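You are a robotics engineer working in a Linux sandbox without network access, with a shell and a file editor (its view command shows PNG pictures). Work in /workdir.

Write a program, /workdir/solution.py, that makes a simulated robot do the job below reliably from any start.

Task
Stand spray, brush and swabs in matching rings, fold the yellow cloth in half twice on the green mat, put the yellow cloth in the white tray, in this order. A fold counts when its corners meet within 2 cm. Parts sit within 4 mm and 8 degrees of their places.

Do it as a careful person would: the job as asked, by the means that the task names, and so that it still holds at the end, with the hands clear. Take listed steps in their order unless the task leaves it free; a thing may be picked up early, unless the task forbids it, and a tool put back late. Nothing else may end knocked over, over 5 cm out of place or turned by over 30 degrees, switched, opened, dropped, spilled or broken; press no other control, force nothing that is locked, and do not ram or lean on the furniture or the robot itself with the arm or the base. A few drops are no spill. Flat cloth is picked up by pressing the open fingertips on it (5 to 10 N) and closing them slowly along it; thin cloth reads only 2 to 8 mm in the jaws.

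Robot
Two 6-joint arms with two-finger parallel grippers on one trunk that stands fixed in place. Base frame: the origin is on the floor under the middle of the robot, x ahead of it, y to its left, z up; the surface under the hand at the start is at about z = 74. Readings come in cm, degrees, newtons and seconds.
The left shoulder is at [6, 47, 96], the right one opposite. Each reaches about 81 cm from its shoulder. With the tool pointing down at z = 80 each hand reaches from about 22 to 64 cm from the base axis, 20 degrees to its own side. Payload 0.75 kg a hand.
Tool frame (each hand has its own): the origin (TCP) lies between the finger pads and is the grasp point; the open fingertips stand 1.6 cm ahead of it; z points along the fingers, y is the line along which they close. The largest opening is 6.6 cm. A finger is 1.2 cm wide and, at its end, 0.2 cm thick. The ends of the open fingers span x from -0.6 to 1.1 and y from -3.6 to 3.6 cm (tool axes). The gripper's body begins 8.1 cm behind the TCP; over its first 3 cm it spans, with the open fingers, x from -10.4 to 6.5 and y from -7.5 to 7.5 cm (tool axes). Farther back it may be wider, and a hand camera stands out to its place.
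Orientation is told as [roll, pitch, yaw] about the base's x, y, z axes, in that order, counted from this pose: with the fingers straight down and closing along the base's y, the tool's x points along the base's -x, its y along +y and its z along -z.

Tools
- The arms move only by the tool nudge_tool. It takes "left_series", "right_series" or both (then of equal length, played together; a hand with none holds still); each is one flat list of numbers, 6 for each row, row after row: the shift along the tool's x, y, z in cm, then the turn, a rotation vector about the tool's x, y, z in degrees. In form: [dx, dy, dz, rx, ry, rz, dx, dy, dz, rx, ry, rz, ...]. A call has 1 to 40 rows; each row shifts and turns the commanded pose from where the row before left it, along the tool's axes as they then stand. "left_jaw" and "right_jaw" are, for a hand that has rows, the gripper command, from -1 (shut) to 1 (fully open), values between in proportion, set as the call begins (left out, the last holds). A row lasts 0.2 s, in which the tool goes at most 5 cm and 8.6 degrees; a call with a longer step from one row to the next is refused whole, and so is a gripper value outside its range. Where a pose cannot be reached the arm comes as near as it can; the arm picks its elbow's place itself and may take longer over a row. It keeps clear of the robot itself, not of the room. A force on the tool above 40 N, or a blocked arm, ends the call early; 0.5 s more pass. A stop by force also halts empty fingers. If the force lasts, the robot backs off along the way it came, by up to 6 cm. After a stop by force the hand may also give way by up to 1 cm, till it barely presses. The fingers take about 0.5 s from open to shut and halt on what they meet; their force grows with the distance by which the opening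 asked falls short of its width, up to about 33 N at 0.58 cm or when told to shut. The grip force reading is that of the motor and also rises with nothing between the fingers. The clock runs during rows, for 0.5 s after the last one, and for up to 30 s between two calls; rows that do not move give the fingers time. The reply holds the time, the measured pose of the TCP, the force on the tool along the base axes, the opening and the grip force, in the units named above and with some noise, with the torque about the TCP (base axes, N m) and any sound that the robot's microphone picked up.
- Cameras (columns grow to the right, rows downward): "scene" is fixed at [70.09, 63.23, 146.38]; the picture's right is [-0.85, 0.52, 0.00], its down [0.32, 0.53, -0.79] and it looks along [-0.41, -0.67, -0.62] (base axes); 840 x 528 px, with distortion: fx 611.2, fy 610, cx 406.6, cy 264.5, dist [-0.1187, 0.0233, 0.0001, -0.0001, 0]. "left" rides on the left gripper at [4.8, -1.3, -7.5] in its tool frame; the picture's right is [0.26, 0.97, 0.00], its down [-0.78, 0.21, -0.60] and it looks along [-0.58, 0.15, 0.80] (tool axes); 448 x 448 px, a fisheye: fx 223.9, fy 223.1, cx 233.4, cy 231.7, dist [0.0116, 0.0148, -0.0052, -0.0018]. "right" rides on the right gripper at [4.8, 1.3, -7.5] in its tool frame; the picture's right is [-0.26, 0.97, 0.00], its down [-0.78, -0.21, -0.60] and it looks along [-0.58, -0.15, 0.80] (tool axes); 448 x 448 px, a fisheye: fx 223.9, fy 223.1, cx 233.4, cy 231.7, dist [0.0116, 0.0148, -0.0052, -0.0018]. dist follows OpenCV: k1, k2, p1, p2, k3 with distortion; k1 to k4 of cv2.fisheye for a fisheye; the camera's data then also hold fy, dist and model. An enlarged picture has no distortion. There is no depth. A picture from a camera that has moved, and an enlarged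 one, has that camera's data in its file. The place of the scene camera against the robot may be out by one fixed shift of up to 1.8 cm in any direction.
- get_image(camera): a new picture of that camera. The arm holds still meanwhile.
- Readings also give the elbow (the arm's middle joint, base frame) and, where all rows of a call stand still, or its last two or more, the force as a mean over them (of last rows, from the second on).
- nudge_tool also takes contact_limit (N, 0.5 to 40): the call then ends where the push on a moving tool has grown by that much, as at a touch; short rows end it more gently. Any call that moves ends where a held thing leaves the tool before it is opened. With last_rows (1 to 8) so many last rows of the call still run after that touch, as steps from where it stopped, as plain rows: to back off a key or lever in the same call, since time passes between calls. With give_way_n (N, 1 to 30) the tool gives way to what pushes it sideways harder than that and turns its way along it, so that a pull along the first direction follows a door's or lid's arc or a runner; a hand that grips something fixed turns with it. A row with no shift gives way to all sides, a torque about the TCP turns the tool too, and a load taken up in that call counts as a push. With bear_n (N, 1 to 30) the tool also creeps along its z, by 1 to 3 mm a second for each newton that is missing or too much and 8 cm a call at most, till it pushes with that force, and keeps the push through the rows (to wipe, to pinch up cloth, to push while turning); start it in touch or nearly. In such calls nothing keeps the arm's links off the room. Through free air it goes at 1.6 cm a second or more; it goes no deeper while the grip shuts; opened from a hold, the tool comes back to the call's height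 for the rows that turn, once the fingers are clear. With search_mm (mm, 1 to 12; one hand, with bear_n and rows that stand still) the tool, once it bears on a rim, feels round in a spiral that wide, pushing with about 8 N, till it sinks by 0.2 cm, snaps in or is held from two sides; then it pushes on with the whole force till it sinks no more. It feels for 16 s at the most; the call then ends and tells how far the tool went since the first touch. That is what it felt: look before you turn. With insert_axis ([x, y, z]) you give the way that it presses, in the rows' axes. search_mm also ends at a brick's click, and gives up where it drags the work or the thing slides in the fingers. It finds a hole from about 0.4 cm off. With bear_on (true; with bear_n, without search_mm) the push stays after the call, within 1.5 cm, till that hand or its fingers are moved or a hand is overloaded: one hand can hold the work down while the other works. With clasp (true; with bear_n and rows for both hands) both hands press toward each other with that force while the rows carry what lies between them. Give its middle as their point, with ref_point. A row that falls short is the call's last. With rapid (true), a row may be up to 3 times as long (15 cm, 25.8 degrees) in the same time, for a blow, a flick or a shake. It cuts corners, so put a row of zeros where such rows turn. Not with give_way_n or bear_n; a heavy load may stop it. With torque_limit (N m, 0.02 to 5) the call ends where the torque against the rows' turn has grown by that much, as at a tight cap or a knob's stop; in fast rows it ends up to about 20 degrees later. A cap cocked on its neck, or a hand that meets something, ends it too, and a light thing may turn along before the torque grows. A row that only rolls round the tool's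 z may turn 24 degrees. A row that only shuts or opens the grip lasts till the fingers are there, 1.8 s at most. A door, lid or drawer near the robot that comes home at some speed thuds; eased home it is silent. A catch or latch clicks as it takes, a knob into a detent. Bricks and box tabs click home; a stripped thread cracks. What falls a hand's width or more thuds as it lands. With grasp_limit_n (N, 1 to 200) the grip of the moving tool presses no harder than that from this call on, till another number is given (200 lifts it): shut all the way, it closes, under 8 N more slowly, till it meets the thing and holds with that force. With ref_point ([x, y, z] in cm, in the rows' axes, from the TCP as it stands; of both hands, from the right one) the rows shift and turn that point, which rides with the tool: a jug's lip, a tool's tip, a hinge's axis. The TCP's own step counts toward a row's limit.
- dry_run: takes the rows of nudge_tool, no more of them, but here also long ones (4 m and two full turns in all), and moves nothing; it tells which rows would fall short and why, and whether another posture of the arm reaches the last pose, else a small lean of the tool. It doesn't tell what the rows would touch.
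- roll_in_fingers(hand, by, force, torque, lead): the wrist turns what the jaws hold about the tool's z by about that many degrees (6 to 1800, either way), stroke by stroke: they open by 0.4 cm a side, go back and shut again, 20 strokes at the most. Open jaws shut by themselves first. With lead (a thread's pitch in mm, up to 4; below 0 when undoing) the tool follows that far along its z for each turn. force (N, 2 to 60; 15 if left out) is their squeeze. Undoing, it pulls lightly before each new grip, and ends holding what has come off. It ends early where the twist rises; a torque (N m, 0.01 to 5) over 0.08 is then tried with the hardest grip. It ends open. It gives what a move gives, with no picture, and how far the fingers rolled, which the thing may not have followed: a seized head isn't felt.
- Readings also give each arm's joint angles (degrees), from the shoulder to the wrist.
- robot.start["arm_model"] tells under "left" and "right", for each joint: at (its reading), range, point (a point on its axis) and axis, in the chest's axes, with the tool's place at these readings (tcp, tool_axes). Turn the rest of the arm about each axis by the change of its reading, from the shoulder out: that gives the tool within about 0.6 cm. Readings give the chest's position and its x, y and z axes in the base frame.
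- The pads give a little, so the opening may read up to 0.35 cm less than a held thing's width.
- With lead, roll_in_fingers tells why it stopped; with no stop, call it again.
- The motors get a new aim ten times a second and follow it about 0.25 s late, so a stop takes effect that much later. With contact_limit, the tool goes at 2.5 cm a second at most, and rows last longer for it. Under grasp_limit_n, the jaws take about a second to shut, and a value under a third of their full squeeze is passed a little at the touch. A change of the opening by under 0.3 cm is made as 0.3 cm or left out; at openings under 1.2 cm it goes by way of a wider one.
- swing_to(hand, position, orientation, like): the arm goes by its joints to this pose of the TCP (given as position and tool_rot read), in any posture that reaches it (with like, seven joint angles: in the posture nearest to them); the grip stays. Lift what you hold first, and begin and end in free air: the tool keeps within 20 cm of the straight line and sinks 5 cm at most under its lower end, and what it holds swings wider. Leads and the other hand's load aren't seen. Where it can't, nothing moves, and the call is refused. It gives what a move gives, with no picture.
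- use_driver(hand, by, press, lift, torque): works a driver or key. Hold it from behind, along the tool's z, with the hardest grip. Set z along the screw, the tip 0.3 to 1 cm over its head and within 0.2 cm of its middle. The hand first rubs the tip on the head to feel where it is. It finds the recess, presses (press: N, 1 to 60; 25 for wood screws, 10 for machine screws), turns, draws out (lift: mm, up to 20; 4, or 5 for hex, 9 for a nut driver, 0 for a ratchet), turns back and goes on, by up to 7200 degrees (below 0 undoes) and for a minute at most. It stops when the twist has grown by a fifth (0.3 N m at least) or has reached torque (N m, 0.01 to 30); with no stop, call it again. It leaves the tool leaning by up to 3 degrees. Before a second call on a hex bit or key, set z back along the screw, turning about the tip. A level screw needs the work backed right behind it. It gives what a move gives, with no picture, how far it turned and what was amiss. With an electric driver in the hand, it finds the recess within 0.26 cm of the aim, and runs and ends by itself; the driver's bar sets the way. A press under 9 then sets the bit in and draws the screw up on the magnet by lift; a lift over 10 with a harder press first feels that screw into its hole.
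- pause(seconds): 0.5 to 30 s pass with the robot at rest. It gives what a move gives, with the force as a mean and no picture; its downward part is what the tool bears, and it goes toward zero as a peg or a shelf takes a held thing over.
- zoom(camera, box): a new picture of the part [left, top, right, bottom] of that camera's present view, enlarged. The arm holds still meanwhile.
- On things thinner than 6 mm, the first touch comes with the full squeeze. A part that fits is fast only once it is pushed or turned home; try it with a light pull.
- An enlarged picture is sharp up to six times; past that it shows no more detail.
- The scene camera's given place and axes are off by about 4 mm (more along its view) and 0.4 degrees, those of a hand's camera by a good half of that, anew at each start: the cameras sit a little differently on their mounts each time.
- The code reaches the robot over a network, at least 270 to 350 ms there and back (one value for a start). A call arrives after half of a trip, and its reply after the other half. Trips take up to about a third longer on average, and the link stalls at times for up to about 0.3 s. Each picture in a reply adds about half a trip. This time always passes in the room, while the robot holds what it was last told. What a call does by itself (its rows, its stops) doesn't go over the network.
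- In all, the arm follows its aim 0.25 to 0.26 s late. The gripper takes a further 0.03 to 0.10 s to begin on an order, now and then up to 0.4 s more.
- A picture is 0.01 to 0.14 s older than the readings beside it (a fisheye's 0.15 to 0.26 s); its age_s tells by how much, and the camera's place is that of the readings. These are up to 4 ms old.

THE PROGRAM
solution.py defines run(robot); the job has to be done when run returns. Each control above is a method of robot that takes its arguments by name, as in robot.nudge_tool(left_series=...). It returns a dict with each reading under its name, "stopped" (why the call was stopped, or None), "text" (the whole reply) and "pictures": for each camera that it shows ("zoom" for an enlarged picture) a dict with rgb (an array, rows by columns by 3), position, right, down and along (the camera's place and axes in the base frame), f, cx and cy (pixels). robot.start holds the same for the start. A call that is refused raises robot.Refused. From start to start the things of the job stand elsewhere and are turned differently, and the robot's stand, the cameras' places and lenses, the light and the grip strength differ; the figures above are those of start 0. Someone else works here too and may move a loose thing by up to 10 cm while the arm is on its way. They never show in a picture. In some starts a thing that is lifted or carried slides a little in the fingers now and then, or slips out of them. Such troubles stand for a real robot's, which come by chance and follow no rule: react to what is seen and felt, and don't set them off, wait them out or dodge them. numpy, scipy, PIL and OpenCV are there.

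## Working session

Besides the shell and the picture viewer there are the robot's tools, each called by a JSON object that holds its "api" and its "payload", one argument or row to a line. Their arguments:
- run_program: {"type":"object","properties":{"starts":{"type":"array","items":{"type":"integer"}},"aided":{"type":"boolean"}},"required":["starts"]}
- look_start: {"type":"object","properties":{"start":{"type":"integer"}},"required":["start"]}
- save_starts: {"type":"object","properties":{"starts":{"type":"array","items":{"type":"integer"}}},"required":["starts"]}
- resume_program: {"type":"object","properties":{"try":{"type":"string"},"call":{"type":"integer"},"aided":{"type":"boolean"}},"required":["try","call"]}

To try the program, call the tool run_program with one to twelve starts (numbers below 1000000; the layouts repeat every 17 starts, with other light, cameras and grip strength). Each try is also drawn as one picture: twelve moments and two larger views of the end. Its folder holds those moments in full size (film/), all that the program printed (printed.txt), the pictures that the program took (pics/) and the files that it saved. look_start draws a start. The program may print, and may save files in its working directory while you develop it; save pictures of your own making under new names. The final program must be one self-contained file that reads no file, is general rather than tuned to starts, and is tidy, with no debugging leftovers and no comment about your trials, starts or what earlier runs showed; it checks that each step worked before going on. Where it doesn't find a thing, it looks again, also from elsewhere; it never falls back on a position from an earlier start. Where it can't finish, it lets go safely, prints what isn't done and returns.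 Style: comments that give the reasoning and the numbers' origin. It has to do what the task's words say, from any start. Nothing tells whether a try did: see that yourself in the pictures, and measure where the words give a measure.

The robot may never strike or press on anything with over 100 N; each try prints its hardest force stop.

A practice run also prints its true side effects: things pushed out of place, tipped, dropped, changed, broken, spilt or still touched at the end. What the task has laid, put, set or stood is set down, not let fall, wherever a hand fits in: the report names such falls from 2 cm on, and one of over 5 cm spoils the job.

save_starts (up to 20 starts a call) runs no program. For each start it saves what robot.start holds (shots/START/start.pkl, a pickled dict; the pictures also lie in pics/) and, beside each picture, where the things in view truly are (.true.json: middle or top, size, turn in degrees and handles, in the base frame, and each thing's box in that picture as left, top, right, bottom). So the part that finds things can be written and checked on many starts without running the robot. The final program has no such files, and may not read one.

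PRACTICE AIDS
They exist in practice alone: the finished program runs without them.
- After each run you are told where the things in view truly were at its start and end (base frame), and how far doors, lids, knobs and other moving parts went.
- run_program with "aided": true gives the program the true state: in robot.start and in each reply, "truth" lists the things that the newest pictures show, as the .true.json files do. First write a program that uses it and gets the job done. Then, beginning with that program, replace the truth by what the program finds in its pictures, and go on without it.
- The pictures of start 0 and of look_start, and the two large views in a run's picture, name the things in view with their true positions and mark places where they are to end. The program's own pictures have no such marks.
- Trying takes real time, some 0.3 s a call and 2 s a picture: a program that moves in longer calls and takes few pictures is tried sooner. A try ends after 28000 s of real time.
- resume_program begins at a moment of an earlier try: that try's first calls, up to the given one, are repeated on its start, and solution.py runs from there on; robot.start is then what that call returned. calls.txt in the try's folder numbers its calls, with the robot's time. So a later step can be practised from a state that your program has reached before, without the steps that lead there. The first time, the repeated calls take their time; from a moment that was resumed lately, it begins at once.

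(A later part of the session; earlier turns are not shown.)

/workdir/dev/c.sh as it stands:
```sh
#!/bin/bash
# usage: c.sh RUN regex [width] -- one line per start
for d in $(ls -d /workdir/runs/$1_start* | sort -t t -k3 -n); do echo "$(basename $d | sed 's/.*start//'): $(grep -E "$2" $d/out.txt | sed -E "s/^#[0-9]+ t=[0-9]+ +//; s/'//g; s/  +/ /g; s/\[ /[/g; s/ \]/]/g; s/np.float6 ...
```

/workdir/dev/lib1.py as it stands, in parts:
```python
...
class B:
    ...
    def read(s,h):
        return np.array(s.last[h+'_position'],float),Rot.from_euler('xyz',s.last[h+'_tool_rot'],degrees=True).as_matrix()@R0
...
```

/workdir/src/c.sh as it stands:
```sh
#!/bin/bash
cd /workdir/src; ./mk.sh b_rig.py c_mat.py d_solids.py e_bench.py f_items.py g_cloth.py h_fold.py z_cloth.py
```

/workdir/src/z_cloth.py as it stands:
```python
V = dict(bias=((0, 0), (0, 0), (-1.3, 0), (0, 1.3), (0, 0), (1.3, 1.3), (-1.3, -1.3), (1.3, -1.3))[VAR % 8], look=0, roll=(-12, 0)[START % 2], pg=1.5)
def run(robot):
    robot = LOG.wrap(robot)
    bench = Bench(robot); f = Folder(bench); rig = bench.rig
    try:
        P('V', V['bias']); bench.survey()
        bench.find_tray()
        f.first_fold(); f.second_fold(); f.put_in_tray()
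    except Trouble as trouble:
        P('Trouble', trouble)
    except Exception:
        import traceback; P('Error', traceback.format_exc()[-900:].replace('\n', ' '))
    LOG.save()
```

{"api": "run_program", "payload": {
  "starts": [544,563,582,601,620,639,658,677,696,698,717,736],
  "aided": true
}}

```text
start 544: the program ran to its end; ended at 213 s after 122 calls; force stops 0; side effects: none; picture: runs/047_start544/film.png
truly, at the start (base frame, cm): screen spray middle [61.4, -45.0, 79.6], turned 40.0 degrees; dust brush middle [69.0, -16.5, 78.2], turned 88.0 degrees; swab tube middle [67.9, -31.0, 78.0], turned -88.0 degrees; yellow cloth middle [46.0, 7.0, 74.3], its own corners [[27.6, 22.0, 74.3], [31.1, -10.2, 74.3], [63.3, -7.4, 74.3], [59.8, 24.8, 74.3]], 100% lying open; green mat top [47.3, 8.0, 74.2], turned 90.0 degrees; white tray top [39.1, -25.0, 74.4], turned 90.0 degrees; minus contact middle [35.6, -83.1, 75.5], turned -90.0 degrees; bridge contact middle [42.2, -83.1, 75.5], turned -90.0 degrees; contact rest middle [44.8, -85.5, 74.5], turned -90.0 degrees; lower battery shell middle [44.8, -64.0, 74.6], turned -90.0 degrees; white tray middle [41.8, -25.0, 75.7], turned -90.0 degrees; upper battery shell middle [56.3, -64.0, 74.7], turned -90.0 degrees; battery cell middle [34.8, -43.0, 75.5], turned -90.0 degrees; battery cell middle [38.8, -43.0, 75.5], turned 90.0 degrees
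truly, at the end (base frame, cm): screen spray middle [61.4, -45.0, 79.6], turned 40.0 degrees; dust brush middle [69.0, -16.5, 78.2], turned 88.0 degrees; swab tube middle [67.9, -31.0, 78.0], turned -88.0 degrees; yellow cloth middle [38.7, -24.8, 74.9], its own corners [[46.3, -17.0, 74.5], [46.3, -17.7, 75.0], [46.1, -16.3, 75.1], [46.3, -17.0, 74.7]], 27% lying open; green mat top [47.3, 8.0, 74.2], turned 90.0 degrees; white tray top [39.1, -25.0, 74.4], turned 90.0 degrees; white tray middle [41.8, -25.0, 75.7], turned -90.0 degrees; port board middle [48.8, 58.8, 75.6], turned -90.0 degrees; battery cell middle [50.8, -43.0, 75.5], turned -90.0 degrees; battery cell middle [54.8, -43.0, 75.5], turned 90.0 degrees; battery cell middle [46.8, -43.0, 75.5], turned -90.0 degrees; battery cell middle [42.8, -43.0, 75.5], turned 90.0 degrees; cell rest middle [44.8, -43.0, 74.5], turned -90.0 degrees; loudspeaker middle [54.7, 58.8, 75.7], turned -90.0 degrees; battery cell middle [38.8, -43.0, 75.5], turned 90.0 degrees; phone battery middle [48.7, 65.4, 75.7], turned -90.0 degrees

start 563: the program ran to its end; ended at 234 s after 142 calls; force stops 0; side effects: none; picture: runs/047_start563/film.png
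truly, at the start (base frame, cm): screen spray middle [71.4, -23.9, 79.6], turned 0.0 degrees; dust brush middle [58.7, -35.9, 78.2], turned -178.0 degrees; swab tube middle [58.8, -26.3, 78.0], turned -145.0 degrees; yellow cloth middle [50.5, -1.5, 74.3], its own corners [[31.9, 13.1, 74.3], [35.9, -18.9, 74.3], [68.0, -15.5, 74.3], [64.0, 16.5, 74.3]], 100% lying open; green mat top [47.3, -2.0, 74.2], turned 90.0 degrees; white tray top [39.1, -35.0, 74.4], turned 90.0 degrees; white tray middle [41.8, -35.0, 75.7], turned -90.0 degrees; battery cell middle [38.8, -53.0, 75.5], turned 90.0 degrees; battery cell middle [42.8, -53.0, 75.5], turned 90.0 degrees; battery cell middle [34.8, -53.0, 75.5], turned -90.0 degrees; battery cell middle [46.8, -53.0, 75.5], turned -90.0 degrees; cell rest middle [44.8, -53.0, 74.5], turned -90.0 degrees; battery cell middle [50.8, -53.0, 75.5], turned -90.0 degrees; battery cell middle [54.8, -53.0, 75.5], turned 90.0 degrees
truly, at the end (base frame, cm): screen spray middle [71.4, -23.9, 79.6], turned 0.0 degrees; dust brush middle [58.7, -35.9, 78.2], turned -178.0 degrees; swab tube middle [58.8, -26.3, 78.0], turned -145.0 degrees; yellow cloth middle [38.1, -33.5, 74.9], its own corners [[46.3, -26.7, 74.5], [45.8, -26.4, 75.4], [45.7, -25.1, 74.5], [46.4, -26.8, 74.6]], 28% lying open; green mat top [47.3, -2.0, 74.2], turned 90.0 degrees; white tray top [39.1, -35.0, 74.4], turned 90.0 degrees; white tray middle [41.8, -35.0, 75.7], turned -90.0 degrees; port board middle [48.8, 48.8, 75.6], turned -90.0 degrees; battery cell middle [50.8, -53.0, 75.5], turned -90.0 degrees; battery cell middle [54.8, -53.0, 75.5], turned 90.0 degrees; battery cell middle [46.8, -53.0, 75.5], turned -90.0 degrees; battery cell middle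 [42.8, -53.0, 75.5], turned 90.0 degrees; cell rest middle [44.8, -53.0, 74.5], turned -90.0 degrees; battery cell middle [38.8, -53.0, 75.5], turned 90.0 degrees; loudspeaker middle [54.7, 48.8, 75.7], turned -90.0 degrees; battery cell middle [34.8, -53.0, 75.5], turned -90.0 degrees

start 582: the program ran to its end; ended at 251 s after 148 calls; force stops 0; side effects: none; picture: runs/047_start582/film.png
truly, at the start (base frame, cm): screen spray middle [63.7, -40.5, 79.6], turned -136.0 degrees; dust brush middle [59.7, -25.6, 78.2], turned -145.0 degrees; swab tube middle [68.8, -22.5, 78.0], turned -136.0 degrees; yellow cloth middle [47.5, 6.2, 74.3], its own corners [[29.7, 21.9, 74.3], [32.0, -10.4, 74.3], [64.2, -8.8, 74.3], [62.0, 23.4, 74.3]], 100% lying open; green mat top [47.3, 3.0, 74.2], turned 90.0 degrees; white tray top [39.1, -30.0, 74.4], turned 90.0 degrees; minus contact middle [35.6, -88.1, 75.5], turned -90.0 degrees; bridge contact middle [42.2, -88.1, 75.5], turned -90.0 degrees; lower battery shell middle [44.8, -69.0, 74.6], turned -90.0 degrees; contact rest middle [44.8, -90.5, 74.5], turned -90.0 degrees; battery cell middle [34.8, -48.0, 75.5], turned -90.0 degrees; upper battery shell middle [56.3, -69.0, 74.7], turned -90.0 degrees; white tray middle [41.8, -30.0, 75.7], turned -90.0 degrees; battery cell middle [38.8, -48.0, 75.5], turned 90.0 degrees; battery cell middle [42.8, -48.0, 75.5], turned 90.0 degrees
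truly, at the end (base frame, cm): screen spray middle [63.7, -40.5, 79.6], turned -136.0 degrees; dust brush middle [59.7, -25.6, 78.2], turned -145.0 degrees; swab tube middle [68.8, -22.5, 78.0], turned -136.0 degrees; yellow cloth middle [38.0, -29.8, 74.9], its own corners [[45.4, -22.1, 74.5], [45.9, -23.0, 75.1], [46.4, -21.8, 74.8], [45.5, -22.2, 74.6]], 28% lying open; green mat top [47.3, 3.0, 74.2], turned 90.0 degrees; white tray top [39.1, -30.0, 74.4], turned 90.0 degrees; white tray middle [41.8, -30.0, 75.7], turned -90.0 degrees; port board middle [48.8, 53.8, 75.6], turned -90.0 degrees; battery cell middle [50.8, -48.0, 75.5], turned -90.0 degrees; battery cell middle [54.8, -48.0, 75.5], turned 90.0 degrees; battery cell middle [46.8, -48.0, 75.5], turned -90.0 degrees; battery cell middle [42.8, -48.0, 75.5], turned 90.0 degrees; cell rest middle [44.8, -48.0, 74.5], turned -90.0 degrees; battery cell middle [38.8, -48.0, 75.5], turned 90.0 degrees; loudspeaker middle [54.7, 53.8, 75.7], turned -90.0 degrees; phone battery middle [48.7, 60.4, 75.7], turned -90.0 degrees

start 601: the program ran to its end; ended at 208 s after 124 calls; force stops 0; side effects: none; picture: runs/047_start601/film.png
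truly, at the start (base frame, cm): screen spray middle [61.7, -24.2, 79.6], turned 8.0 degrees; dust brush middle [62.6, -29.8, 78.2], turned 40.0 degrees; swab tube middle [70.8, -25.1, 78.0], turned -26.0 degrees; yellow cloth middle [49.1, 4.6, 74.3], its own corners [[30.7, 19.5, 74.3], [34.2, -12.6, 74.3], [66.4, -9.7, 74.3], [62.9, 22.4, 74.3]], 100% lying open; green mat top [47.3, 8.0, 74.2], turned 90.0 degrees; white tray top [39.1, -25.0, 74.4], turned 90.0 degrees; battery cell middle [34.8, -43.0, 75.5], turned -90.0 degrees; white tray middle [41.8, -25.0, 75.7], turned -90.0 degrees; battery cell middle [38.8, -43.0, 75.5], turned 90.0 degrees; battery cell middle [42.8, -43.0, 75.5], turned 90.0 degrees; battery cell middle [46.8, -43.0, 75.5], turned -90.0 degrees; cell rest middle [44.8, -43.0, 74.5], turned -90.0 degrees; battery cell middle [50.8, -43.0, 75.5], turned -90.0 degrees; battery cell middle [54.8, -43.0, 75.5], turned 90.0 degrees
truly, at the end (base frame, cm): screen spray middle [61.7, -24.2, 79.6], turned 8.0 degrees; dust brush middle [62.6, -29.8, 78.2], turned 40.0 degrees; swab tube middle [70.8, -25.1, 78.0], turned -26.0 degrees; yellow cloth middle [37.4, -24.4, 74.9], its own corners [[45.4, -17.4, 74.5], [45.3, -17.3, 74.9], [45.1, -15.8, 74.7], [45.3, -17.6, 74.7]], 27% lying open; green mat top [47.3, 8.0, 74.2], turned 90.0 degrees; white tray top [39.1, -25.0, 74.4], turned 90.0 degrees; white tray middle [41.8, -25.0, 75.7], turned -90.0 degrees; port board middle [48.8, 58.8, 75.6], turned -90.0 degrees; battery cell middle [50.8, -43.0, 75.5], turned -90.0 degrees; battery cell middle [54.8, -43.0, 75.5], turned 90.0 degrees; battery cell middle [46.8, -43.0, 75.5], turned -90.0 degrees; battery cell middle [42.8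, -43.0, 75.5], turned 90.0 degrees; cell rest middle [44.8, -43.0, 74.5], turned -90.0 degrees; battery cell middle [38.8, -43.0, 75.5], turned 90.0 degrees; loudspeaker middle [54.7, 58.8, 75.7], turned -90.0 degrees; battery cell middle [34.8, -43.0, 75.5], turned -90.0 degrees

start 620: the program ran to its end; ended at 198 s after 120 calls; force stops 0; side effects: none; picture: runs/047_start620/film.png
truly, at the start (base frame, cm): screen spray middle [59.1, -27.2, 79.6], turned 175.0 degrees; dust brush middle [71.4, -20.6, 78.2], turned 16.0 degrees; swab tube middle [63.8, -17.4, 78.0], turned 33.0 degrees; yellow cloth middle [46.0, 5.9, 74.3], its own corners [[28.0, 21.4, 74.3], [30.7, -10.8, 74.3], [62.9, -8.9, 74.3], [60.3, 23.3, 74.3]], 100% lying open; green mat top [47.3, 8.0, 74.2], turned 90.0 degrees; white tray top [39.1, -25.0, 74.4], turned 90.0 degrees; white tray middle [41.8, -25.0, 75.7], turned -90.0 degrees; battery cell middle [34.8, -43.0, 75.5], turned -90.0 degrees; battery cell middle [38.8, -43.0, 75.5], turned 90.0 degrees; battery cell middle [42.8, -43.0, 75.5], turned 90.0 degrees; battery cell middle [46.8, -43.0, 75.5], turned -90.0 degrees; cell rest middle [44.8, -43.0, 74.5], turned -90.0 degrees; battery cell middle [50.8, -43.0, 75.5], turned -90.0 degrees; battery cell middle [54.8, -43.0, 75.5], turned 90.0 degrees
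truly, at the end (base frame, cm): screen spray middle [59.1, -27.2, 79.6], turned 175.0 degrees; dust brush middle [71.4, -20.6, 78.2], turned 16.0 degrees; swab tube middle [63.8, -17.4, 78.0], turned 33.0 degrees; yellow cloth middle [37.9, -25.0, 74.9], its own corners [[45.7, -18.1, 74.5], [46.2, -18.4, 75.0], [46.8, -17.2, 74.8], [45.9, -18.4, 74.6]], 27% lying open; green mat top [47.3, 8.0, 74.2], turned 90.0 degrees; white tray top [39.1, -25.0, 74.4], turned 90.0 degrees; white tray middle [41.8, -25.0, 75.7], turned -90.0 degrees; port board middle [48.8, 58.8, 75.6], turned -90.0 degrees; battery cell middle [50.8, -43.0, 75.5], turned -90.0 degrees; battery cell middle [54.8, -43.0, 75.5], turned 90.0 degrees; battery cell middle [46.8, -43.0, 75.5], turned -90.0 degrees; battery cell middle [42.8, -43.0, 75.5], turned 90.0 degrees; cell rest middle [44.8, -43.0, 74.5], turned -90.0 degrees; battery cell middle [38.8, -43.0, 75.5], turned 90.0 degrees; loudspeaker middle [54.7, 58.8, 75.7], turned -90.0 degrees; phone battery middle [48.7, 65.4, 75.7], turned -90.0 degrees

start 639: the program ran to its end; ended at 208 s after 119 calls; force stops 0; side effects: none; picture: runs/047_start639/film.png
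truly, at the start (base frame, cm): screen spray middle [68.1, -14.7, 79.6], turned 152.0 degrees; dust brush middle [72.3, -28.3, 78.2], turned -13.0 degrees; swab tube middle [62.2, -30.9, 78.0], turned -96.0 degrees; yellow cloth middle [45.4, 7.4, 74.3], its own corners [[27.6, 23.0, 74.3], [29.9, -9.2, 74.3], [62.2, -7.6, 74.3], [59.8, 24.7, 74.3]], 100% lying open; green mat top [47.3, 8.0, 74.2], turned 90.0 degrees; white tray top [39.1, -25.0, 74.4], turned 90.0 degrees; minus contact middle [35.6, -83.1, 75.5], turned -90.0 degrees; bridge contact middle [42.2, -83.1, 75.5], turned -90.0 degrees; contact rest middle [44.8, -85.5, 74.5], turned -90.0 degrees; lower battery shell middle [44.8, -64.0, 74.6], turned -90.0 degrees; white tray middle [41.8, -25.0, 75.7], turned -90.0 degrees; upper battery shell middle [56.3, -64.0, 74.7], turned -90.0 degrees; battery cell middle [34.8, -43.0, 75.5], turned -90.0 degrees
truly, at the end (base frame, cm): screen spray middle [68.1, -14.7, 79.6], turned 152.0 degrees; dust brush middle [72.3, -28.3, 78.2], turned -13.0 degrees; swab tube middle [62.2, -30.9, 78.0], turned -96.0 degrees; yellow cloth middle [38.9, -25.1, 74.9], its own corners [[46.5, -17.5, 74.5], [46.7, -17.8, 75.6], [47.0, -16.9, 74.8], [46.1, -17.8, 74.7]], 28% lying open; green mat top [47.3, 8.0, 74.2], turned 90.0 degrees; white tray top [39.1, -25.0, 74.4], turned 90.0 degrees; white tray middle [41.8, -25.0, 75.7], turned -90.0 degrees; port board middle [48.8, 58.8, 75.6], turned -90.0 degrees; battery cell middle [50.8, -43.0, 75.5], turned -90.0 degrees; battery cell middle [54.8, -43.0, 75.5], turned 90.0 degrees; battery cell middle [46.8, -43.0, 75.5], turned -90.0 degrees; battery cell middle [42.8, -43.0, 75.5], turned 90.0 degrees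; cell rest middle [44.8, -43.0, 74.5], turned -90.0 degrees; battery cell middle [38.8, -43.0, 75.5], turned 90.0 degrees; loudspeaker middle [54.7, 58.8, 75.7], turned -90.0 degrees; phone battery middle [48.7, 65.4, 75.7], turned -90.0 degrees

start 658: the program ran to its end; ended at 238 s after 143 calls; force stops 0; side effects: none; picture: runs/047_start658/film.png
truly, at the start (base frame, cm): screen spray middle [67.5, -30.7, 79.6], turned 66.0 degrees; dust brush middle [62.3, -31.6, 78.2], turned 88.0 degrees; swab tube middle [62.9, -17.7, 78.0], turned 175.0 degrees; yellow cloth middle [49.0, 7.6, 74.3], its own corners [[30.0, 21.7, 74.3], [34.9, -10.2, 74.3], [66.9, -5.9, 74.3], [62.0, 26.0, 74.3]], 100% lying open; green mat top [47.3, 8.0, 74.2], turned 90.0 degrees; white tray top [39.1, -25.0, 74.4], turned 90.0 degrees; minus contact middle [35.6, -83.1, 75.5], turned -90.0 degrees; bridge contact middle [42.2, -83.1, 75.5], turned -90.0 degrees; contact rest middle [44.8, -85.5, 74.5], turned -90.0 degrees; lower battery shell middle [44.8, -64.0, 74.6], turned -90.0 degrees; white tray middle [41.8, -25.0, 75.7], turned -90.0 degrees
truly, at the end (base frame, cm): screen spray middle [67.5, -30.7, 79.6], turned 66.0 degrees; dust brush middle [62.3, -31.6, 78.2], turned 88.0 degrees; swab tube middle [62.9, -17.7, 78.0], turned 175.0 degrees; yellow cloth middle [38.5, -26.5, 74.9], its own corners [[46.0, -18.2, 74.5], [45.9, -18.8, 75.0], [46.2, -18.3, 74.8], [45.3, -18.5, 74.7]], 26% lying open; green mat top [47.3, 8.0, 74.2], turned 90.0 degrees; white tray top [39.1, -25.0, 74.4], turned 90.0 degrees; white tray middle [41.8, -25.0, 75.7], turned -90.0 degrees; port board middle [48.8, 58.8, 75.6], turned -90.0 degrees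; battery cell middle [50.8, -43.0, 75.5], turned -90.0 degrees; battery cell middle [54.8, -43.0, 75.5], turned 90.0 degrees; battery cell middle [46.8, -43.0, 75.5], turned -90.0 degrees; battery cell middle [42.8, -43.0, 75.5], turned 90.0 degrees; cell rest middle [44.8, -43.0, 74.5], turned -90.0 degrees; battery cell middle [38.8, -43.0, 75.5], turned 90.0 degrees; loudspeaker middle [54.7, 58.8, 75.7], turned -90.0 degrees; battery cell middle [34.8, -43.0, 75.5], turned -90.0 degrees

start 677: the program ran to its end; ended at 248 s after 150 calls; force stops 0; side effects: none; picture: runs/047_start677/film.png
truly, at the start (base frame, cm): screen spray middle [63.2, -22.2, 79.6], turned 116.0 degrees; dust brush middle [67.5, -30.3, 78.2], turned -115.0 degrees; swab tube middle [58.8, -28.6, 78.0], turned 77.0 degrees; yellow cloth middle [46.5, 6.3, 74.3], its own corners [[28.2, 21.4, 74.3], [31.5, -10.8, 74.3], [63.7, -8.2, 74.3], [60.4, 24.0, 74.3]], 100% lying open; green mat top [47.3, 8.0, 74.2], turned 90.0 degrees; white tray top [39.1, -25.0, 74.4], turned 90.0 degrees; minus contact middle [35.6, -83.1, 75.5], turned -90.0 degrees; bridge contact middle [42.2, -83.1, 75.5], turned -90.0 degrees; contact rest middle [44.8, -85.5, 74.5], turned -90.0 degrees; lower battery shell middle [44.8, -64.0, 74.6], turned -90.0 degrees; upper battery shell middle [56.3, -64.0, 74.7], turned -90.0 degrees
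truly, at the end (base frame, cm): screen spray middle [63.2, -22.2, 79.6], turned 116.0 degrees; dust brush middle [67.5, -30.3, 78.2], turned -115.0 degrees; swab tube middle [58.8, -28.6, 78.0], turned 77.0 degrees; yellow cloth middle [39.7, -25.4, 74.9], its own corners [[46.3, -17.4, 74.5], [47.4, -17.6, 74.8], [48.4, -17.2, 74.5], [45.9, -17.6, 74.7]], 28% lying open; green mat top [47.3, 8.0, 74.2], turned 90.0 degrees; white tray top [39.1, -25.0, 74.4], turned 90.0 degrees; white tray middle [41.8, -25.0, 75.7], turned -90.0 degrees; port board middle [48.8, 58.8, 75.6], turned -90.0 degrees; battery cell middle [50.8, -43.0, 75.5], turned -90.0 degrees; battery cell middle [54.8, -43.0, 75.5], turned 90.0 degrees; battery cell middle [46.8, -43.0, 75.5], turned -90.0 degrees; battery cell middle [42.8, -43.0, 75.5], turned 90.0 degrees; cell rest middle [44.8, -43.0, 74.5], turned -90.0 degrees; loudspeaker middle [54.7, 58.8, 75.7], turned -90.0 degrees; battery cell middle [38.8, -43.0, 75.5], turned 90.0 degrees; phone battery middle [48.7, 65.4, 75.7], turned -90.0 degrees

start 696: the program ran to its end; ended at 218 s after 130 calls; force stops 0; side effects: none; picture: runs/047_start696/film.png
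truly, at the start (base frame, cm): screen spray middle [60.2, -24.7, 79.6], turned 162.0 degrees; dust brush middle [66.1, -20.2, 78.2], turned 82.0 degrees; swab tube middle [71.7, -24.4, 78.0], turned -24.0 degrees; yellow cloth middle [45.5, 6.0, 74.3], its own corners [[27.3, 21.2, 74.3], [30.4, -11.0, 74.3], [62.6, -8.6, 74.3], [59.5, 23.6, 74.3]], 100% lying open; green mat top [47.3, 8.0, 74.2], turned 90.0 degrees; white tray top [39.1, -25.0, 74.4], turned 90.0 degrees; white tray middle [41.8, -25.0, 75.7], turned -90.0 degrees; battery cell middle [46.8, -43.0, 75.5], turned -90.0 degrees; battery cell middle [42.8, -43.0, 75.5], turned 90.0 degrees; battery cell middle [50.8, -43.0, 75.5], turned -90.0 degrees; battery cell middle [38.8, -43.0, 75.5], turned 90.0 degrees; cell rest middle [44.8, -43.0, 74.5], turned -90.0 degrees; battery cell middle [54.8, -43.0, 75.5], turned 90.0 degrees; battery cell middle [34.8, -43.0, 75.5], turned -90.0 degrees; lower battery shell middle [44.8, -64.0, 74.6], turned -90.0 degrees; upper battery shell middle [56.3, -64.0, 74.7], turned -90.0 degrees
truly, at the end (base frame, cm): screen spray middle [60.2, -24.7, 79.6], turned 162.0 degrees; dust brush middle [66.1, -20.2, 78.2], turned 82.0 degrees; swab tube middle [71.7, -24.4, 78.0], turned -24.0 degrees; yellow cloth middle [38.2, -24.5, 74.9], its own corners [[46.7, -17.3, 74.5], [46.0, -17.9, 75.0], [46.2, -17.3, 74.9], [46.7, -17.2, 74.7]], 26% lying open; green mat top [47.3, 8.0, 74.2], turned 90.0 degrees; white tray top [39.1, -25.0, 74.4], turned 90.0 degrees; white tray middle [41.8, -25.0, 75.7], turned -90.0 degrees; port board middle [48.8, 58.8, 75.6], turned -90.0 degrees; battery cell middle [50.8, -43.0, 75.5], turned -90.0 degrees; battery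 cell middle [54.8, -43.0, 75.5], turned 90.0 degrees; battery cell middle [46.8, -43.0, 75.5], turned -90.0 degrees; battery cell middle [42.8, -43.0, 75.5], turned 90.0 degrees; cell rest middle [44.8, -43.0, 74.5], turned -90.0 degrees; loudspeaker middle [54.7, 58.8, 75.7], turned -90.0 degrees; phone battery middle [48.7, 65.4, 75.7], turned -90.0 degrees; battery cell middle [34.8, -43.0, 75.5], turned -90.0 degrees

start 698: the program ran to its end; ended at 262 s after 152 calls; force stops 0; side effects: none; picture: runs/047_start698/film.png
truly, at the start (base frame, cm): screen spray middle [67.2, -24.3, 79.6], turned -13.0 degrees; dust brush middle [61.3, -25.3, 78.2], turned -84.0 degrees; swab tube middle [62.6, -31.8, 78.0], turned 173.0 degrees; yellow cloth middle [46.0, 10.0, 74.3], its own corners [[29.5, 27.0, 74.3], [29.3, -5.4, 74.3], [61.6, -6.2, 74.3], [61.8, 26.1, 74.3]], 100% lying open; green mat top [47.3, 8.0, 74.2], turned 90.0 degrees; white tray top [39.1, -25.0, 74.4], turned 90.0 degrees; minus contact middle [35.6, -83.1, 75.5], turned -90.0 degrees; bridge contact middle [42.2, -83.1, 75.5], turned -90.0 degrees; contact rest middle [44.8, -85.5, 74.5], turned -90.0 degrees; lower battery shell middle [44.8, -64.0, 74.6], turned -90.0 degrees; upper battery shell middle [56.3, -64.0, 74.7], turned -90.0 degrees; white tray middle [41.8, -25.0, 75.7], turned -90.0 degrees; battery cell middle [34.8, -43.0, 75.5], turned -90.0 degrees; battery cell middle [38.8, -43.0, 75.5], turned 90.0 degrees
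truly, at the end (base frame, cm): screen spray middle [67.2, -24.3, 79.6], turned -13.0 degrees; dust brush middle [61.3, -25.3, 78.2], turned -84.0 degrees; swab tube middle [62.6, -31.8, 78.0], turned 173.0 degrees; yellow cloth middle [39.9, -24.4, 74.8], its own corners [[47.8, -17.9, 74.5], [47.6, -16.6, 74.8], [47.6, -15.0, 74.5], [47.7, -17.4, 74.6]], 30% lying open; green mat top [47.3, 8.0, 74.2], turned 90.0 degrees; white tray top [39.1, -25.0, 74.4], turned 90.0 degrees; white tray middle [41.8, -25.0, 75.7], turned -90.0 degrees; port board middle [48.8, 58.8, 75.6], turned -90.0 degrees; battery cell middle [50.8, -43.0, 75.5], turned -90.0 degrees; battery cell middle [54.8, -43.0, 75.5], turned 90.0 degrees; battery cell middle [46.8, -43.0, 75.5], turned -90.0 degrees; battery cell middle [42.8, -43.0, 75.5], turned 90.0 degrees; cell rest middle [44.8, -43.0, 74.5], turned -90.0 degrees; loudspeaker middle [54.7, 58.8, 75.7], turned -90.0 degrees; battery cell middle [38.8, -43.0, 75.5], turned 90.0 degrees; phone battery middle [48.7, 65.4, 75.7], turned -90.0 degrees

start 717: the program ran to its end; ended at 236 s after 140 calls; force stops 0; side effects: none; picture: runs/047_start717/film.png
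truly, at the start (base frame, cm): screen spray middle [63.0, -22.0, 79.6], turned 85.0 degrees; dust brush middle [58.3, -20.8, 78.2], turned 3.0 degrees; swab tube middle [67.3, -28.1, 78.0], turned 127.0 degrees; yellow cloth middle [45.0, 7.6, 74.3], its own corners [[26.8, 22.7, 74.3], [30.0, -9.4, 74.3], [62.2, -6.9, 74.3], [58.9, 25.3, 74.3]], 100% lying open; green mat top [47.3, 8.0, 74.2], turned 90.0 degrees; white tray top [39.1, -25.0, 74.4], turned 90.0 degrees; white tray middle [41.8, -25.0, 75.7], turned -90.0 degrees; battery cell middle [42.8, -43.0, 75.5], turned 90.0 degrees; battery cell middle [46.8, -43.0, 75.5], turned -90.0 degrees; battery cell middle [38.8, -43.0, 75.5], turned 90.0 degrees; battery cell middle [50.8, -43.0, 75.5], turned -90.0 degrees; cell rest middle [44.8, -43.0, 74.5], turned -90.0 degrees; battery cell middle [34.8, -43.0, 75.5], turned -90.0 degrees; battery cell middle [54.8, -43.0, 75.5], turned 90.0 degrees; lower battery shell middle [44.8, -64.0, 74.6], turned -90.0 degrees; upper battery shell middle [56.3, -64.0, 74.7], turned -90.0 degrees
truly, at the end (base frame, cm): screen spray middle [63.0, -22.0, 79.6], turned 85.0 degrees; dust brush middle [58.3, -20.8, 78.2], turned 3.0 degrees; swab tube middle [67.3, -28.1, 78.0], turned 127.0 degrees; yellow cloth middle [39.1, -24.8, 74.9], its own corners [[47.1, -17.4, 74.5], [47.1, -18.0, 75.0], [47.2, -17.2, 74.8], [47.3, -17.6, 74.6]], 26% lying open; green mat top [47.3, 8.0, 74.2], turned 90.0 degrees; white tray top [39.1, -25.0, 74.4], turned 90.0 degrees; white tray middle [41.8, -25.0, 75.7], turned -90.0 degrees; port board middle [48.8, 58.8, 75.6], turned -90.0 degrees; battery cell middle [50.8, -43.0, 75.5], turned -90.0 degrees; battery cell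 middle [54.8, -43.0, 75.5], turned 90.0 degrees; battery cell middle [46.8, -43.0, 75.5], turned -90.0 degrees; battery cell middle [42.8, -43.0, 75.5], turned 90.0 degrees; cell rest middle [44.8, -43.0, 74.5], turned -90.0 degrees; battery cell middle [38.8, -43.0, 75.5], turned 90.0 degrees; loudspeaker middle [54.7, 58.8, 75.7], turned -90.0 degrees; phone battery middle [48.7, 65.4, 75.7], turned -90.0 degrees

start 736: the program ran to its end; ended at 201 s after 116 calls; force stops 0; side effects: none; picture: runs/047_start736/film.png
truly, at the start (base frame, cm): screen spray middle [72.9, -24.1, 79.6], turned 88.0 degrees; dust brush middle [60.4, -28.3, 78.2], turned -36.0 degrees; swab tube middle [61.7, -41.7, 78.0], turned 133.0 degrees; yellow cloth middle [48.7, -3.0, 74.3], its own corners [[29.2, 10.5, 74.3], [35.2, -21.3, 74.3], [67.0, -16.0, 74.3], [61.1, 15.8, 74.3]], 100% lying open; green mat top [47.3, -2.0, 74.2], turned 90.0 degrees; white tray top [39.1, -35.0, 74.4], turned 90.0 degrees; white tray middle [41.8, -35.0, 75.7], turned -90.0 degrees; battery cell middle [38.8, -53.0, 75.5], turned 90.0 degrees; battery cell middle [42.8, -53.0, 75.5], turned 90.0 degrees; battery cell middle [34.8, -53.0, 75.5], turned -90.0 degrees; battery cell middle [46.8, -53.0, 75.5], turned -90.0 degrees; cell rest middle [44.8, -53.0, 74.5], turned -90.0 degrees; battery cell middle [50.8, -53.0, 75.5], turned -90.0 degrees; battery cell middle [54.8, -53.0, 75.5], turned 90.0 degrees
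truly, at the end (base frame, cm): screen spray middle [72.9, -24.1, 79.6], turned 88.0 degrees; dust brush middle [60.4, -28.3, 78.2], turned -36.0 degrees; swab tube middle [61.7, -41.7, 78.0], turned 133.0 degrees; yellow cloth middle [39.0, -35.4, 74.9], its own corners [[46.6, -27.4, 74.5], [46.9, -27.9, 75.3], [46.6, -27.3, 74.9], [46.1, -27.5, 74.7]], 27% lying open; green mat top [47.3, -2.0, 74.2], turned 90.0 degrees; white tray top [39.1, -35.0, 74.4], turned 90.0 degrees; white tray middle [41.8, -35.0, 75.7], turned -90.0 degrees; port board middle [48.8, 48.8, 75.6], turned -90.0 degrees; battery cell middle [50.8, -53.0, 75.5], turned -90.0 degrees; battery cell middle [54.8, -53.0, 75.5], turned 90.0 degrees; battery cell middle [46.8, -53.0, 75.5], turned -90.0 degrees; battery cell middle [42.8, -53.0, 75.5], turned 90.0 degrees; cell rest middle [44.8, -53.0, 74.5], turned -90.0 degrees; loudspeaker middle [54.7, 48.8, 75.7], turned -90.0 degrees; battery cell middle [38.8, -53.0, 75.5], turned 90.0 degrees; phone battery middle [48.7, 55.4, 75.7], turned -90.0 degrees
```

```bash
cd /workdir; dev/c.sh 047 'lips|DRAG1|Trouble|Error|STUCK' 70 "s/lips //; s/DRAG1/D/"; echo; dev/c.sh 047 'TOP|GRIPPED|TRAY a|PINCHED|EVEN|APART' 60 "s/ c0 .*//; s/ z .* max/ m/; s/TOP a/T/; s/PINCHED [-0-9]+/P/; s/ d .*//; s/GRIPPED a/G/; s/TRAY a/Y/; s/EVEN/E/"
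```

```text
544: L [-.8 0] [.6 .3 -.3 -.7]|R [-.7 .2] [0 .1 .4 .5]|D l[.9 .3] r[.9 -0]|L [-.1 .1] [-.1 .2 .2 0]|R [.1 .3] [-0 .1 0 -.2]|
563: L [-1 0] [.9 .3 .1 -.5]|R [-.9 0] [-0 .1 -.1 -.2]|D l[1.1 .4] r[1.1 0]|L [-.1 .3] [-.1 .2 .3 -.3]|R [.1 .4] [-.1 .2 -.2 -.6]|
582: L [-2.1 3] [-.1 .1 2.2 2.3]|R [-2 .9] [-.1 .2 .2 -.1]|D l[0 -3.2]|L [-.7 -.8] [.4 .6 -.9 -1.8]|R [-.5 1.1] [-0 .1 .3 .2]|D l[.7 1] r[.7 -0]|L [-.2 .2] [-.1 .2 .2 -.1]|R [-.1 1.3] [-0 .1 .5 .6]|
601: L [-2 0] [1.8 .1 0 0]|R [-2 -2.6] [-.1 2.6 1.6 -3.1]|D l[2 .3] r[2 2.6]|L [.2 -.1] [-.2 .2 -.1 -.4]|R [.4 .6] [.2 .2 -.8 -1.3]|
620: L [-.7 .1] [.6 .3 .4 -.5]|R [-.6 .4] [-0 .2 .1 .2]|D l[.9 .3] r[.9 0]|L [-0 .3] [-.1 .2 .6 -.3]|R [.1 1.1] [0 .2 -.1 -0]|
639: L [-.8 -2.7] [.3 2.5 .8 -3.5]|R [-.7 -2.7] [-.1 2.6 2.1 -3.2]|D l[.6 2.7] r[.6 2.6]|L [-.4 -.2] [.3 .1 -.6 -.9]|R [-.1 -.1] [0 .1 -.4 -.6]|
658: L [-1 3.1] [-.1 .2 2.6 2.2]|R [-1 2.7] [-0 .1 2.7 2.5]|D l[-0 -3.6] r[-0 -3.7]|L [-1 -.6] [.8 .4 -1 -1.5]|R [-1 -.7] [-0 .7 -.1 -1.4]|D l[1.1 .3] r[1.1 .7]|L [-.1 -.5] [-.1 .4 -1 -1.7]|R [-0 .3] [0 .1 .3 .1]|
677: L [2 -3] [-.3 .2 -.4 -4.3]|R [2 4.1] [.2 -0 2.3 2.9]|D r[-0 -3.3]|L [.3 -2.4] [-.1 2.3 0 -3.1]|R [.4 .2] [-0 .2 -3.1 -3.7]|D l[.2 2.7] r[.2 0]|L [.1 -.3] [-.1 .1 -.5 -.6]|R [.3 .5] [0 .2 -2.3 -2.9]|
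696: L [-.9 -0] [.7 .1 -.3 -.4]|R [-.6 .2] [-.1 .1 -2.7 -3]|D l[1 .4] r[1 -0]|L [.1 0] [-.1 .1 -0 -.1]|R [.3 .4] [.1 .1 -2.2 -2.6]|
698: L [-.9 .1] [.7 .2 -.5 -.9]|R [-.8 .1] [0 .1 -.1 -.2]|D l[.9 .4] r[.9 0]|L [-.2 .3] [-0 .2 -.1 -.3]|R [-.1 .4] [-.1 .1 -.3 -.7]|
717: L [-2.1 2.8] [-.1 .1 1.7 1.8]|R [-2.1 -.3] [-.1 .2 .3 -.3]|D l[0 -2.7]|L [-1 -.1] [.8 .2 -.5 -.9]|R [-.9 -.1] [-0 .2 -.5 -.7]|D l[1.1 .4] r[1.1 0]|L [-0 .1] [-.2 .2 0 -.3]|R [.1 0] [-0 .1 -.5 -1]|
736: L [-2.1 .1] [1.8 .2 -.2 -.3]|R [-2 -2.7] [-.1 2.7 1.7 -2.8]|D l[2 .3] r[2 2.7]|L [.1 -.3] [-.2 0 -0 -0]|R [.4 .1] [.1 .2 -.7 -.8]|

544: P .24|T [-.1 -1.7 -2.8] b [.1 1.6 1.2] m 3.1|T [-.1 -.4 -1.6] b [-0 .6 .3] m 1.7|T [-.1 -.1 -1.2] b [-0 .2 -.1] m 1.3|T [-.1 .3 -.8] b [-0 -.1 -.3] m 1.1|T [-.1 .3 -.8] b [-0 -.1 -.3] m 1.1|E [1.3 .1]|P .27|G [-.1 .4 -1] b [0 -.1 -.1] m 1.4|Y [0 .7 -.7] b [0 -.2 0] m 1.4|T [0 .7 -.7] b [0 -.2 0] m 1.4|E [1.4 -.1]|
563: P .24|T [-.4 -1.9 -3.7] b [.3 1.4 1.6] m 4.1|T [-.4 -.2 -2] b [.4 .4 .7] m 2.2|T [-.4 .5 -1.3] b [.4 0 .4] m 1.8|T [-.4 .5 -1.3] b [.4 -.1 .4] m 1.9|E [1.9 -.6]|T [-.1 1.2 -.2] b [.2 -.4 -.2] m 1.4|E [1.5 -.2]|P .19|G [-.2 1.1 -.8] b [.2 -.3 -.1] m 1.9|Y [-.1 1.4 -1.2] b [.1 -.4 -.1] m 2.6|T [-.1 1.4 -1.2] b [.1 -.4 -.1] m 2.6|E [2.8 -.4]|T [-.1 1.6 .3] b [.1 -.6 -.5] m 1.8|E [1.3 -.1]|
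582: P .25|T [-.2 -1.2 -2.1] b [.1 1.4 .5] m 2.3|T [-.2 -.1 -1.1] b [.1 1 -0] m 1.4|T [-.2 .1 -1] b [.1 1 -0] m 1.5|T [-.2 .2 -.9] b [.1 .9 .1] m 1.4|E [1.2 .9]|P .2|G [-.2 .1 -1.2] b [.1 .9 .3] m 1.5|Y [-.1 .3 -.9] b [.1 1 .5] m 1.3|T [-.1 .3 -.9] b [.1 1 .5] m 1.3|E [1.4 .6]|
601: P .23|T [-.2 -.8 -2.2] b [-.1 .8 .9] m 2.4|T [-.2 -0 -1.4] b [-.1 .1 .3] m 1.5|T [-.2 .4 -.9] b [-.1 -.2 -.1] m 1.3|T [-.2 1.2 -.1] b [-.1 -.5 -.4] m 1.6|T [-.2 1.2 -.1] b [-.1 -.6 -.4] m 1.5|E [1.4 -.4]|P .2|G [-.2 1.4 -.1] b [-.1 -.6 -.3] m 1.6|Y [-.2 1.6 .1] b [-.1 -.2 -.1] m 1.8|T [-.2 1.6 .1] b [-.1 -.2 -.1] m 1.8|E [1.6 -.2]|
620: P .24|T [-.1 -2.5 -3.5] b [.2 2.5 1.5] m 3.9|T [-.1 -.1 -1.3] b [.2 1.2 .4] m 1.5|T [-.1 .8 -.4] b [.2 1 .2] m 1.5|T [-.1 .8 -.3] b [.2 1 .2] m 1.4|E [1.3 .7]|P .32|G [-.3 .7 -.5] b [.2 1 .3] m 1.4|Y [-.3 .9 -.3] b [.2 1.1 .5] m 1.5|T [-.3 .9 -.3] b [.2 1.1 .5] m 1.5|E [1.3 .6]|
639: P .25|T [-.4 -1.4 -2.4] b [-.4 1.5 1.1] m 3.2|T [-.4 -.1 -1.1] b [-.4 .6 .2] m 2.2|T [-.4 .2 -.9] b [-.5 .4 0] m 2.0|T [-.4 .4 -.6] b [-.4 .4 0] m 1.3|E [1.2 .4]|P .29|G [-.4 .4 -.6] b [-.4 .4 0] m 1.3|Y [-.3 .6 -.3] b [-.4 .5 .2] m 1.3|T [-.3 .6 -.3] b [-.4 .5 .2] m 1.3|E [1.1 .2]|
658: P .23|T [-.3 -2.1 -2.6] b [-.5 1.6 1.1] m 2.9|T [-.3 -.9 -1.6] b [-.6 .7 .1] m 1.7|T [-.3 -.6 -1.2] b [-.6 .5 -0] m 1.3|T [-.3 -.2 -.8] b [-.6 .4 -0] m 1.0|T [-.3 .1 -.6] b [-.6 .3 -.1] m 1.0|E [.8 .3]|P .35|G [-.2 -.1 -.8] b [-.6 .2 -.2] m 1.0|Y [-.3 -.1 -.6] b [-.7 .2 -.1] m .9|T [-.3 -.1 -.6] b [-.7 .2 -.1] m .9|E [.9 -0]|
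677: P .22|T [-0 -2.6 -2.7] b [-.4 1.9 -.1] m 3.9|T [-0 -.9 -1.1] b [-.4 1.7 -.3] m 2.8|T [-0 -.5 -.8] b [-.4 2 -.1] m 3.1|T [-0 .1 -.1] b [-.4 1.9 -.1] m 2.3|E [.4 1.9]|T [.1 .1 -.1] b [-.3 2.2 1.1] m 2.5|E [.3 1]|P .33|G [0 .3 -.1] b [-.3 2.2 1.1] m 2.5|Y [-.2 .2 -.2] b [-.4 2.1 1.1] m 2.5|T [-.2 .2 -.2] b [-.4 2.1 1.1] m 2.5|E [.6 1]|
696: P .74|T [.1 -1.6 -2.7] b [0 .8 .6] m 2.9|T [.1 -.4 -1.6] b [0 .3 .2] m 1.8|T [.1 .4 -.8] b [0 -.1 -.1] m 1.2|T [.1 .5 -.7] b [0 -.1 -.1] m 1.2|E [1.3 -.2]|P .41|G [.1 -0 -1.7] b [-.1 -.5 -.6] m 1.8|Y [.1 -.1 -1.4] b [0 -.4 -.5] m 1.6|T [.1 -.1 -1.4] b [0 -.4 -.5] m 1.6|E [1.6 .4]|T [.1 0 -.6] b [0 -.5 -.7] m 1.0|E [.8 .6]|
698: P .25|T [-.2 -1.1 -2.6] b [.3 1 .9] m 2.8|T [-.2 -.5 -2] b [.3 .6 .6] m 2.1|T [-.2 .9 -.6] b [.3 .2 .2] m 1.5|T [-.2 1 -.5] b [.2 0 .1] m 1.5|E [1.7 -.2]|T [.4 1.8 .3] b [-.1 -.4 -.3] m 1.9|E [1.6 -.2]|P .32|G [.5 1.9 .2] b [-.1 -.3 -.3] m 2.0|Y [.1 1.8 .1] b [-0 -.1 -.1] m 1.8|T [.1 1.8 .1] b [-0 -.1 -.1] m 1.8|E [1.8 -.1]|T [.1 2.3 .8] b [-.1 -.2 -.2] m 2.3|E [1.7 -.1]|T [.5 2.9 1.3] b [-.1 -.2 -.2] m 2.9|E [1.3 -.1]|
717: P .24|T [-0 -1.2 -2.2] b [.1 1.5 1.4] m 2.6|T [-0 -.3 -1.3] b [.1 .5 .3] m 1.4|T [-0 .1 -.9] b [.1 -.1 -.2] m 1.0|T [-0 .3 -.7] b [.1 -.1 -.1] m 1.0|E [1.1 0]|P .26|G [-.1 0 -1] b [.1 0 -0] m 1.1|Y [-.2 .2 -.6] b [.2 .1 -0] m .8|T [-.2 .2 -.6] b [.2 .1 -0] m .8|E [.9 .1]|
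736: P .24|T [-.1 -2 -2.7] b [-.4 .8 .7] m 2.9|T [-.1 -.1 -.9] b [-.4 -0 0] m 1.2|T [-.1 -.1 -.9] b [-.4 -0 0] m 1.2|E [1.1 -.1]|P .2|G [-.2 -.1 -.9] b [-.5 -.1 -.1] m 1.2|Y [-.1 .1 -.5] b [-.5 0 .3] m 1.1|T [-.1 .1 -.5] b [-.5 0 .3] m 1.1|E [.8 -.3]|
```

```bash
cd /workdir; cat runs/0[234]*/out.txt 2>/dev/null | grep "text:" | sed -E 's/^#[0-9]+ t=[0-9]+ +text: //; s/[-0-9.]+/N/g' | cut -c1-130 | sort | uniq -c | sort -rn | head -24; grep -l -i -E "left the|slip" runs/0[234]*/out.txt | head -30 | sed 's/runs.//; s/.out.txt//' | tr '\n' ' '
```

```text
    414 None ['stops so far: N, the hardest at N N']
    288 None ['right hand out of reach, approached as far as the arm can: row N (row N: joint N at its end (N is at the shoulder); short b
    184 None ['left hand out of reach, approached as far as the arm can: row N (row N: joint N at its end (N is at the shoulder); short by
     65 stopped in row N (right hand): the held thing left the tool; the commanded pose is now the measured one ['stopped in row N (right 
     60 stopped in row N (left hand): the held thing left the tool; the commanded pose is now the measured one ['stopped in row N (left ha
     39 None ['right hand out of reach, approached as far as the arm can: row N (row N: the arm is stretched; short by N cm and N degrees)
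     30 None ['stops so far: N']
     24 None ['left hand out of reach, approached as far as the arm can: row N (row N: the arm is stretched; short by N cm and N degrees)'
     15 None ['left hand out of reach, approached as far as the arm can: row N (row N: joint N, N, N at its end (N is at the shoulder); sh
     12 stopped in row N (right hand): the force on the tool passed its limit at N N (the readings are from after the stop); the commanded
      8 stopped in row N (left hand): the force on the tool passed its limit at N N (the readings are from after the stop); the commanded 
      8 None ['left hand out of reach, approached as far as the arm can: row N (row N: the arm would meet the other arm; short by N cm and
      7 None ['right hand out of reach, approached as far as the arm can: row N (row N: joint N, N at its end (N is at the shoulder); shor
      6 stopped in row N (right hand): the arm was blocked; the commanded pose is now the measured one ['stops so far: N', 'stopped in row
      3 stopped in row N (left hand): the arm was blocked (hand on the other arm); the commanded pose is now the measured one ['stops so f
      2 None ['left hand out of reach, approached as far as the arm can: row N (row N: joint N, N at its end (N is at the shoulder); short
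      2 None ["left hand out of reach, approached as far as the arm can: row N (row N: the arm would meet the robot's body; short by N cm 
      1 stopped in row N (right hand): the held thing left the tool; the commanded pose is now the measured one ['stops so far: N, the har
      1 stopped in row N (right hand): the arm was blocked (hand on something outside); the commanded pose is now the measured one ['stops
      1 stopped in row N (left hand): the held thing left the tool; the commanded pose is now the measured one ['stops so far: N, the hard
      1 stopped in row N (left hand): the arm was blocked; the commanded pose is now the measured one ['stops so far: N', 'stopped in row 
      1 None ["right hand out of reach, approached as far as the arm can: row N (row N: the arm can't take that pose from this posture; sh
020_start105 020_start128 020_start38 020_start64 021_start177 021_start24 022_start0 022_start128 022_start153 022_start191 022_start24 022_start64 023_start165 023_start183 024_start128 024_start141 024_start24 024_start38 024_start70 025_start191 026_start105 026_start153 026_start177 026_start191 026_start24 026_start38 026_start64 028_start178 028_start192 028_start25 
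```

```bash
cd /workdir; python3 - <<'E'
import glob,re
for d in sorted(glob.glob('runs/04[0-7]_start*')):
    try: L=open(d+'/out.txt').read().split('\n')
    except: continue
    for k,l in enumerate(L):
        if 'left the tool' in l:
            tags=[x.split()[2] for x in L[max(0,k-2):k+3] if len(x.split())>2]
            nxt=[x for x in L[k+1:k+6] if re.search('NIP|PINCHED|LAID|RESULT|HOME',x)]
            print(d[5:], l.split()[0], re.search(r'row \d+ \(\w+',l).group(0), tags, nxt[0].split(None,2)[2][:30] if nxt else '')
E
```

```text
040_start116 #41 row 2 (right ['rim', 'touch', 'text:', 'swept', 'PINCHED'] PINCHED 0 0.23 d 3.0
040_start121 #61 row 2 (right ['rim', 'touch', 'text:', 'swept', 'PINCHED'] PINCHED 0 0.24 d 3.0
040_start152 #41 row 2 (right ['rim', 'touch', 'text:', 'swept', 'PINCHED'] PINCHED 0 0.22 d 3.0
040_start176 #48 row 2 (right ['rim', 'touch', 'text:', 'swept', 'PINCHED'] PINCHED 0 0.23 d 3.0
040_start202 #20 row 2 (left ['touch', 'touch', 'text:', 'NIP', 'stance'] NIP [0.0, 0.28]
040_start202 #27 row 2 (left ['stance', 'touch', 'text:', 'NIP', 'locate'] NIP [0.0]
040_start39 #41 row 2 (right ['rim', 'touch', 'text:', 'swept', 'PINCHED'] PINCHED 0 0.23 d 3.0
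040_start58 #42 row 2 (right ['rim', 'touch', 'text:', 'swept', 'PINCHED'] PINCHED 0 0.22 d 2.8
040_start95 #81 row 2 (right ['rim', 'touch', 'text:', 'swept', 'PINCHED'] PINCHED 0 0.24 d 2.7
041_start1 #20 row 2 (left ['touch', 'touch', 'text:', 'NIP', 'stance'] NIP [0.0, 0.27]
041_start1 #27 row 2 (left ['stance', 'touch', 'text:', 'NIP', 'locate'] NIP [0.0]
041_start1 #41 row 2 (left ['touch', 'touch', 'text:', 'NIP', 'stance'] NIP [0.0, 0.24]
041_start1 #48 row 2 (left ['stance', 'touch', 'text:', 'NIP', 'locate'] NIP [0.0]
041_start1 #80 row 2 (left ['rim', 'touch', 'text:', 'text:', 'swept'] PINCHED 14 0.35 d 2.9
041_start1 #82 row 2 (left ['touch', 'text:', 'text:', 'swept', 'PINCHED'] PINCHED 14 0.35 d 2.9
041_start106 #62 row 2 (left ['rim', 'touch', 'text:', 'swept', 'PINCHED'] PINCHED -12 0.18 d 2.9
041_start134 #40 row 2 (left ['rim', 'touch', 'text:', 'swept', 'PINCHED'] PINCHED -4 0.22 d 3.0
041_start152 #20 row 2 (left ['touch', 'touch', 'text:', 'NIP', 'stance'] NIP [0.0, 0.28]
041_start152 #69 row 2 (left ['rim', 'touch', 'text:', 'swept', 'PINCHED'] PINCHED 22 0.68 d 3.1
041_start53 #40 row 2 (left ['rim', 'touch', 'text:', 'swept', 'PINCHED'] PINCHED 0 0.23 d 2.8
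041_start74 #72 row 2 (left ['rim', 'touch', 'text:', 'text:', 'text:'] 
042_start134 #20 row 2 (left ['touch', 'touch', 'text:', 'NIP', 'locate'] NIP [0.0, 0.26]
043_start376 #165 row 2 (right ['rim', 'touch', 'text:', 'PINCHED', 'TOP'] PINCHED 0 0.23 d 2.8
044_start376 #139 row 2 (right ['rim', 'touch', 'text:', 'PINCHED', 'TOP'] PINCHED 0 0.25 d 3.0
044_start431 #131 row 2 (right ['rim', 'touch', 'text:', 'PINCHED', 'TOP'] PINCHED 0 0.23 d 3.1
044_start449 #115 row 2 (right ['rim', 'touch', 'text:', 'PINCHED', 'TOP'] PINCHED 0 0.24 d 3.0
044_start503 #125 row 2 (right ['rim', 'touch', 'text:', 'PINCHED', 'TOP'] PINCHED 0 0.24 d 2.8
044_start523 #96 row 2 (left ['touch', 'touch', 'text:', 'NIP', 'stance'] NIP [0.0, 0.27]
044_start523 #103 row 2 (left ['stance', 'touch', 'text:', 'NIP', 'stance'] NIP [0.0]
044_start538 #108 row 2 (right ['touch', 'touch', 'text:', 'NIP', 'stance'] NIP [0.22, 0.0]
046_start544 #89 row 2 (right ['rim', 'touch', 'text:', 'PINCHED', 'TOP'] PINCHED 0 0.24 d 2.8
046_start639 #89 row 2 (right ['rim', 'touch', 'text:', 'PINCHED', 'TOP'] PINCHED 0 0.22 d 2.7
046_start696 #20 row 2 (right ['touch', 'touch', 'text:', 'NIP', 'stance'] NIP [0.26, 0.0]
046_start696 #76 row 1 (right ['rim', 'touch', 'text:', 'PINCHED', 'TOP'] PINCHED 0 0.22 d 2.8
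046_start717 #147 row 2 (right ['rim', 'touch', 'text:', 'PINCHED', 'TOP'] PINCHED 0 0.26 d 2.9
046_start736 #68 row 2 (right ['rim', 'touch', 'text:', 'PINCHED', 'TOP'] PINCHED 0 0.24 d 2.9
047_start563 #68 row 2 (right ['rim', 'touch', 'text:', 'PINCHED', 'TOP'] PINCHED 0 0.24 d 2.9
047_start620 #67 row 2 (right ['rim', 'touch', 'text:', 'PINCHED', 'TOP'] PINCHED 0 0.24 d 3.1
047_start639 #67 row 2 (right ['rim', 'touch', 'text:', 'PINCHED', 'TOP'] PINCHED 0 0.25 d 2.8
047_start658 #88 row 2 (right ['rim', 'touch', 'text:', 'PINCHED', 'TOP'] PINCHED 0 0.23 d 2.9
047_start677 #87 row 2 (right ['rim', 'touch', 'text:', 'PINCHED', 'TOP'] PINCHED 0 0.22 d 2.9
047_start696 #68 row 2 (right ['rim', 'touch', 'text:', 'PINCHED', 'TOP'] PINCHED 0 0.74 d 2.7
047_start717 #87 row 2 (right ['rim', 'touch', 'text:', 'PINCHED', 'TOP'] PINCHED 0 0.24 d 2.9
047_start736 #68 row 2 (right ['rim', 'touch', 'text:', 'PINCHED', 'TOP'] PINCHED 0 0.24 d 2.7
```

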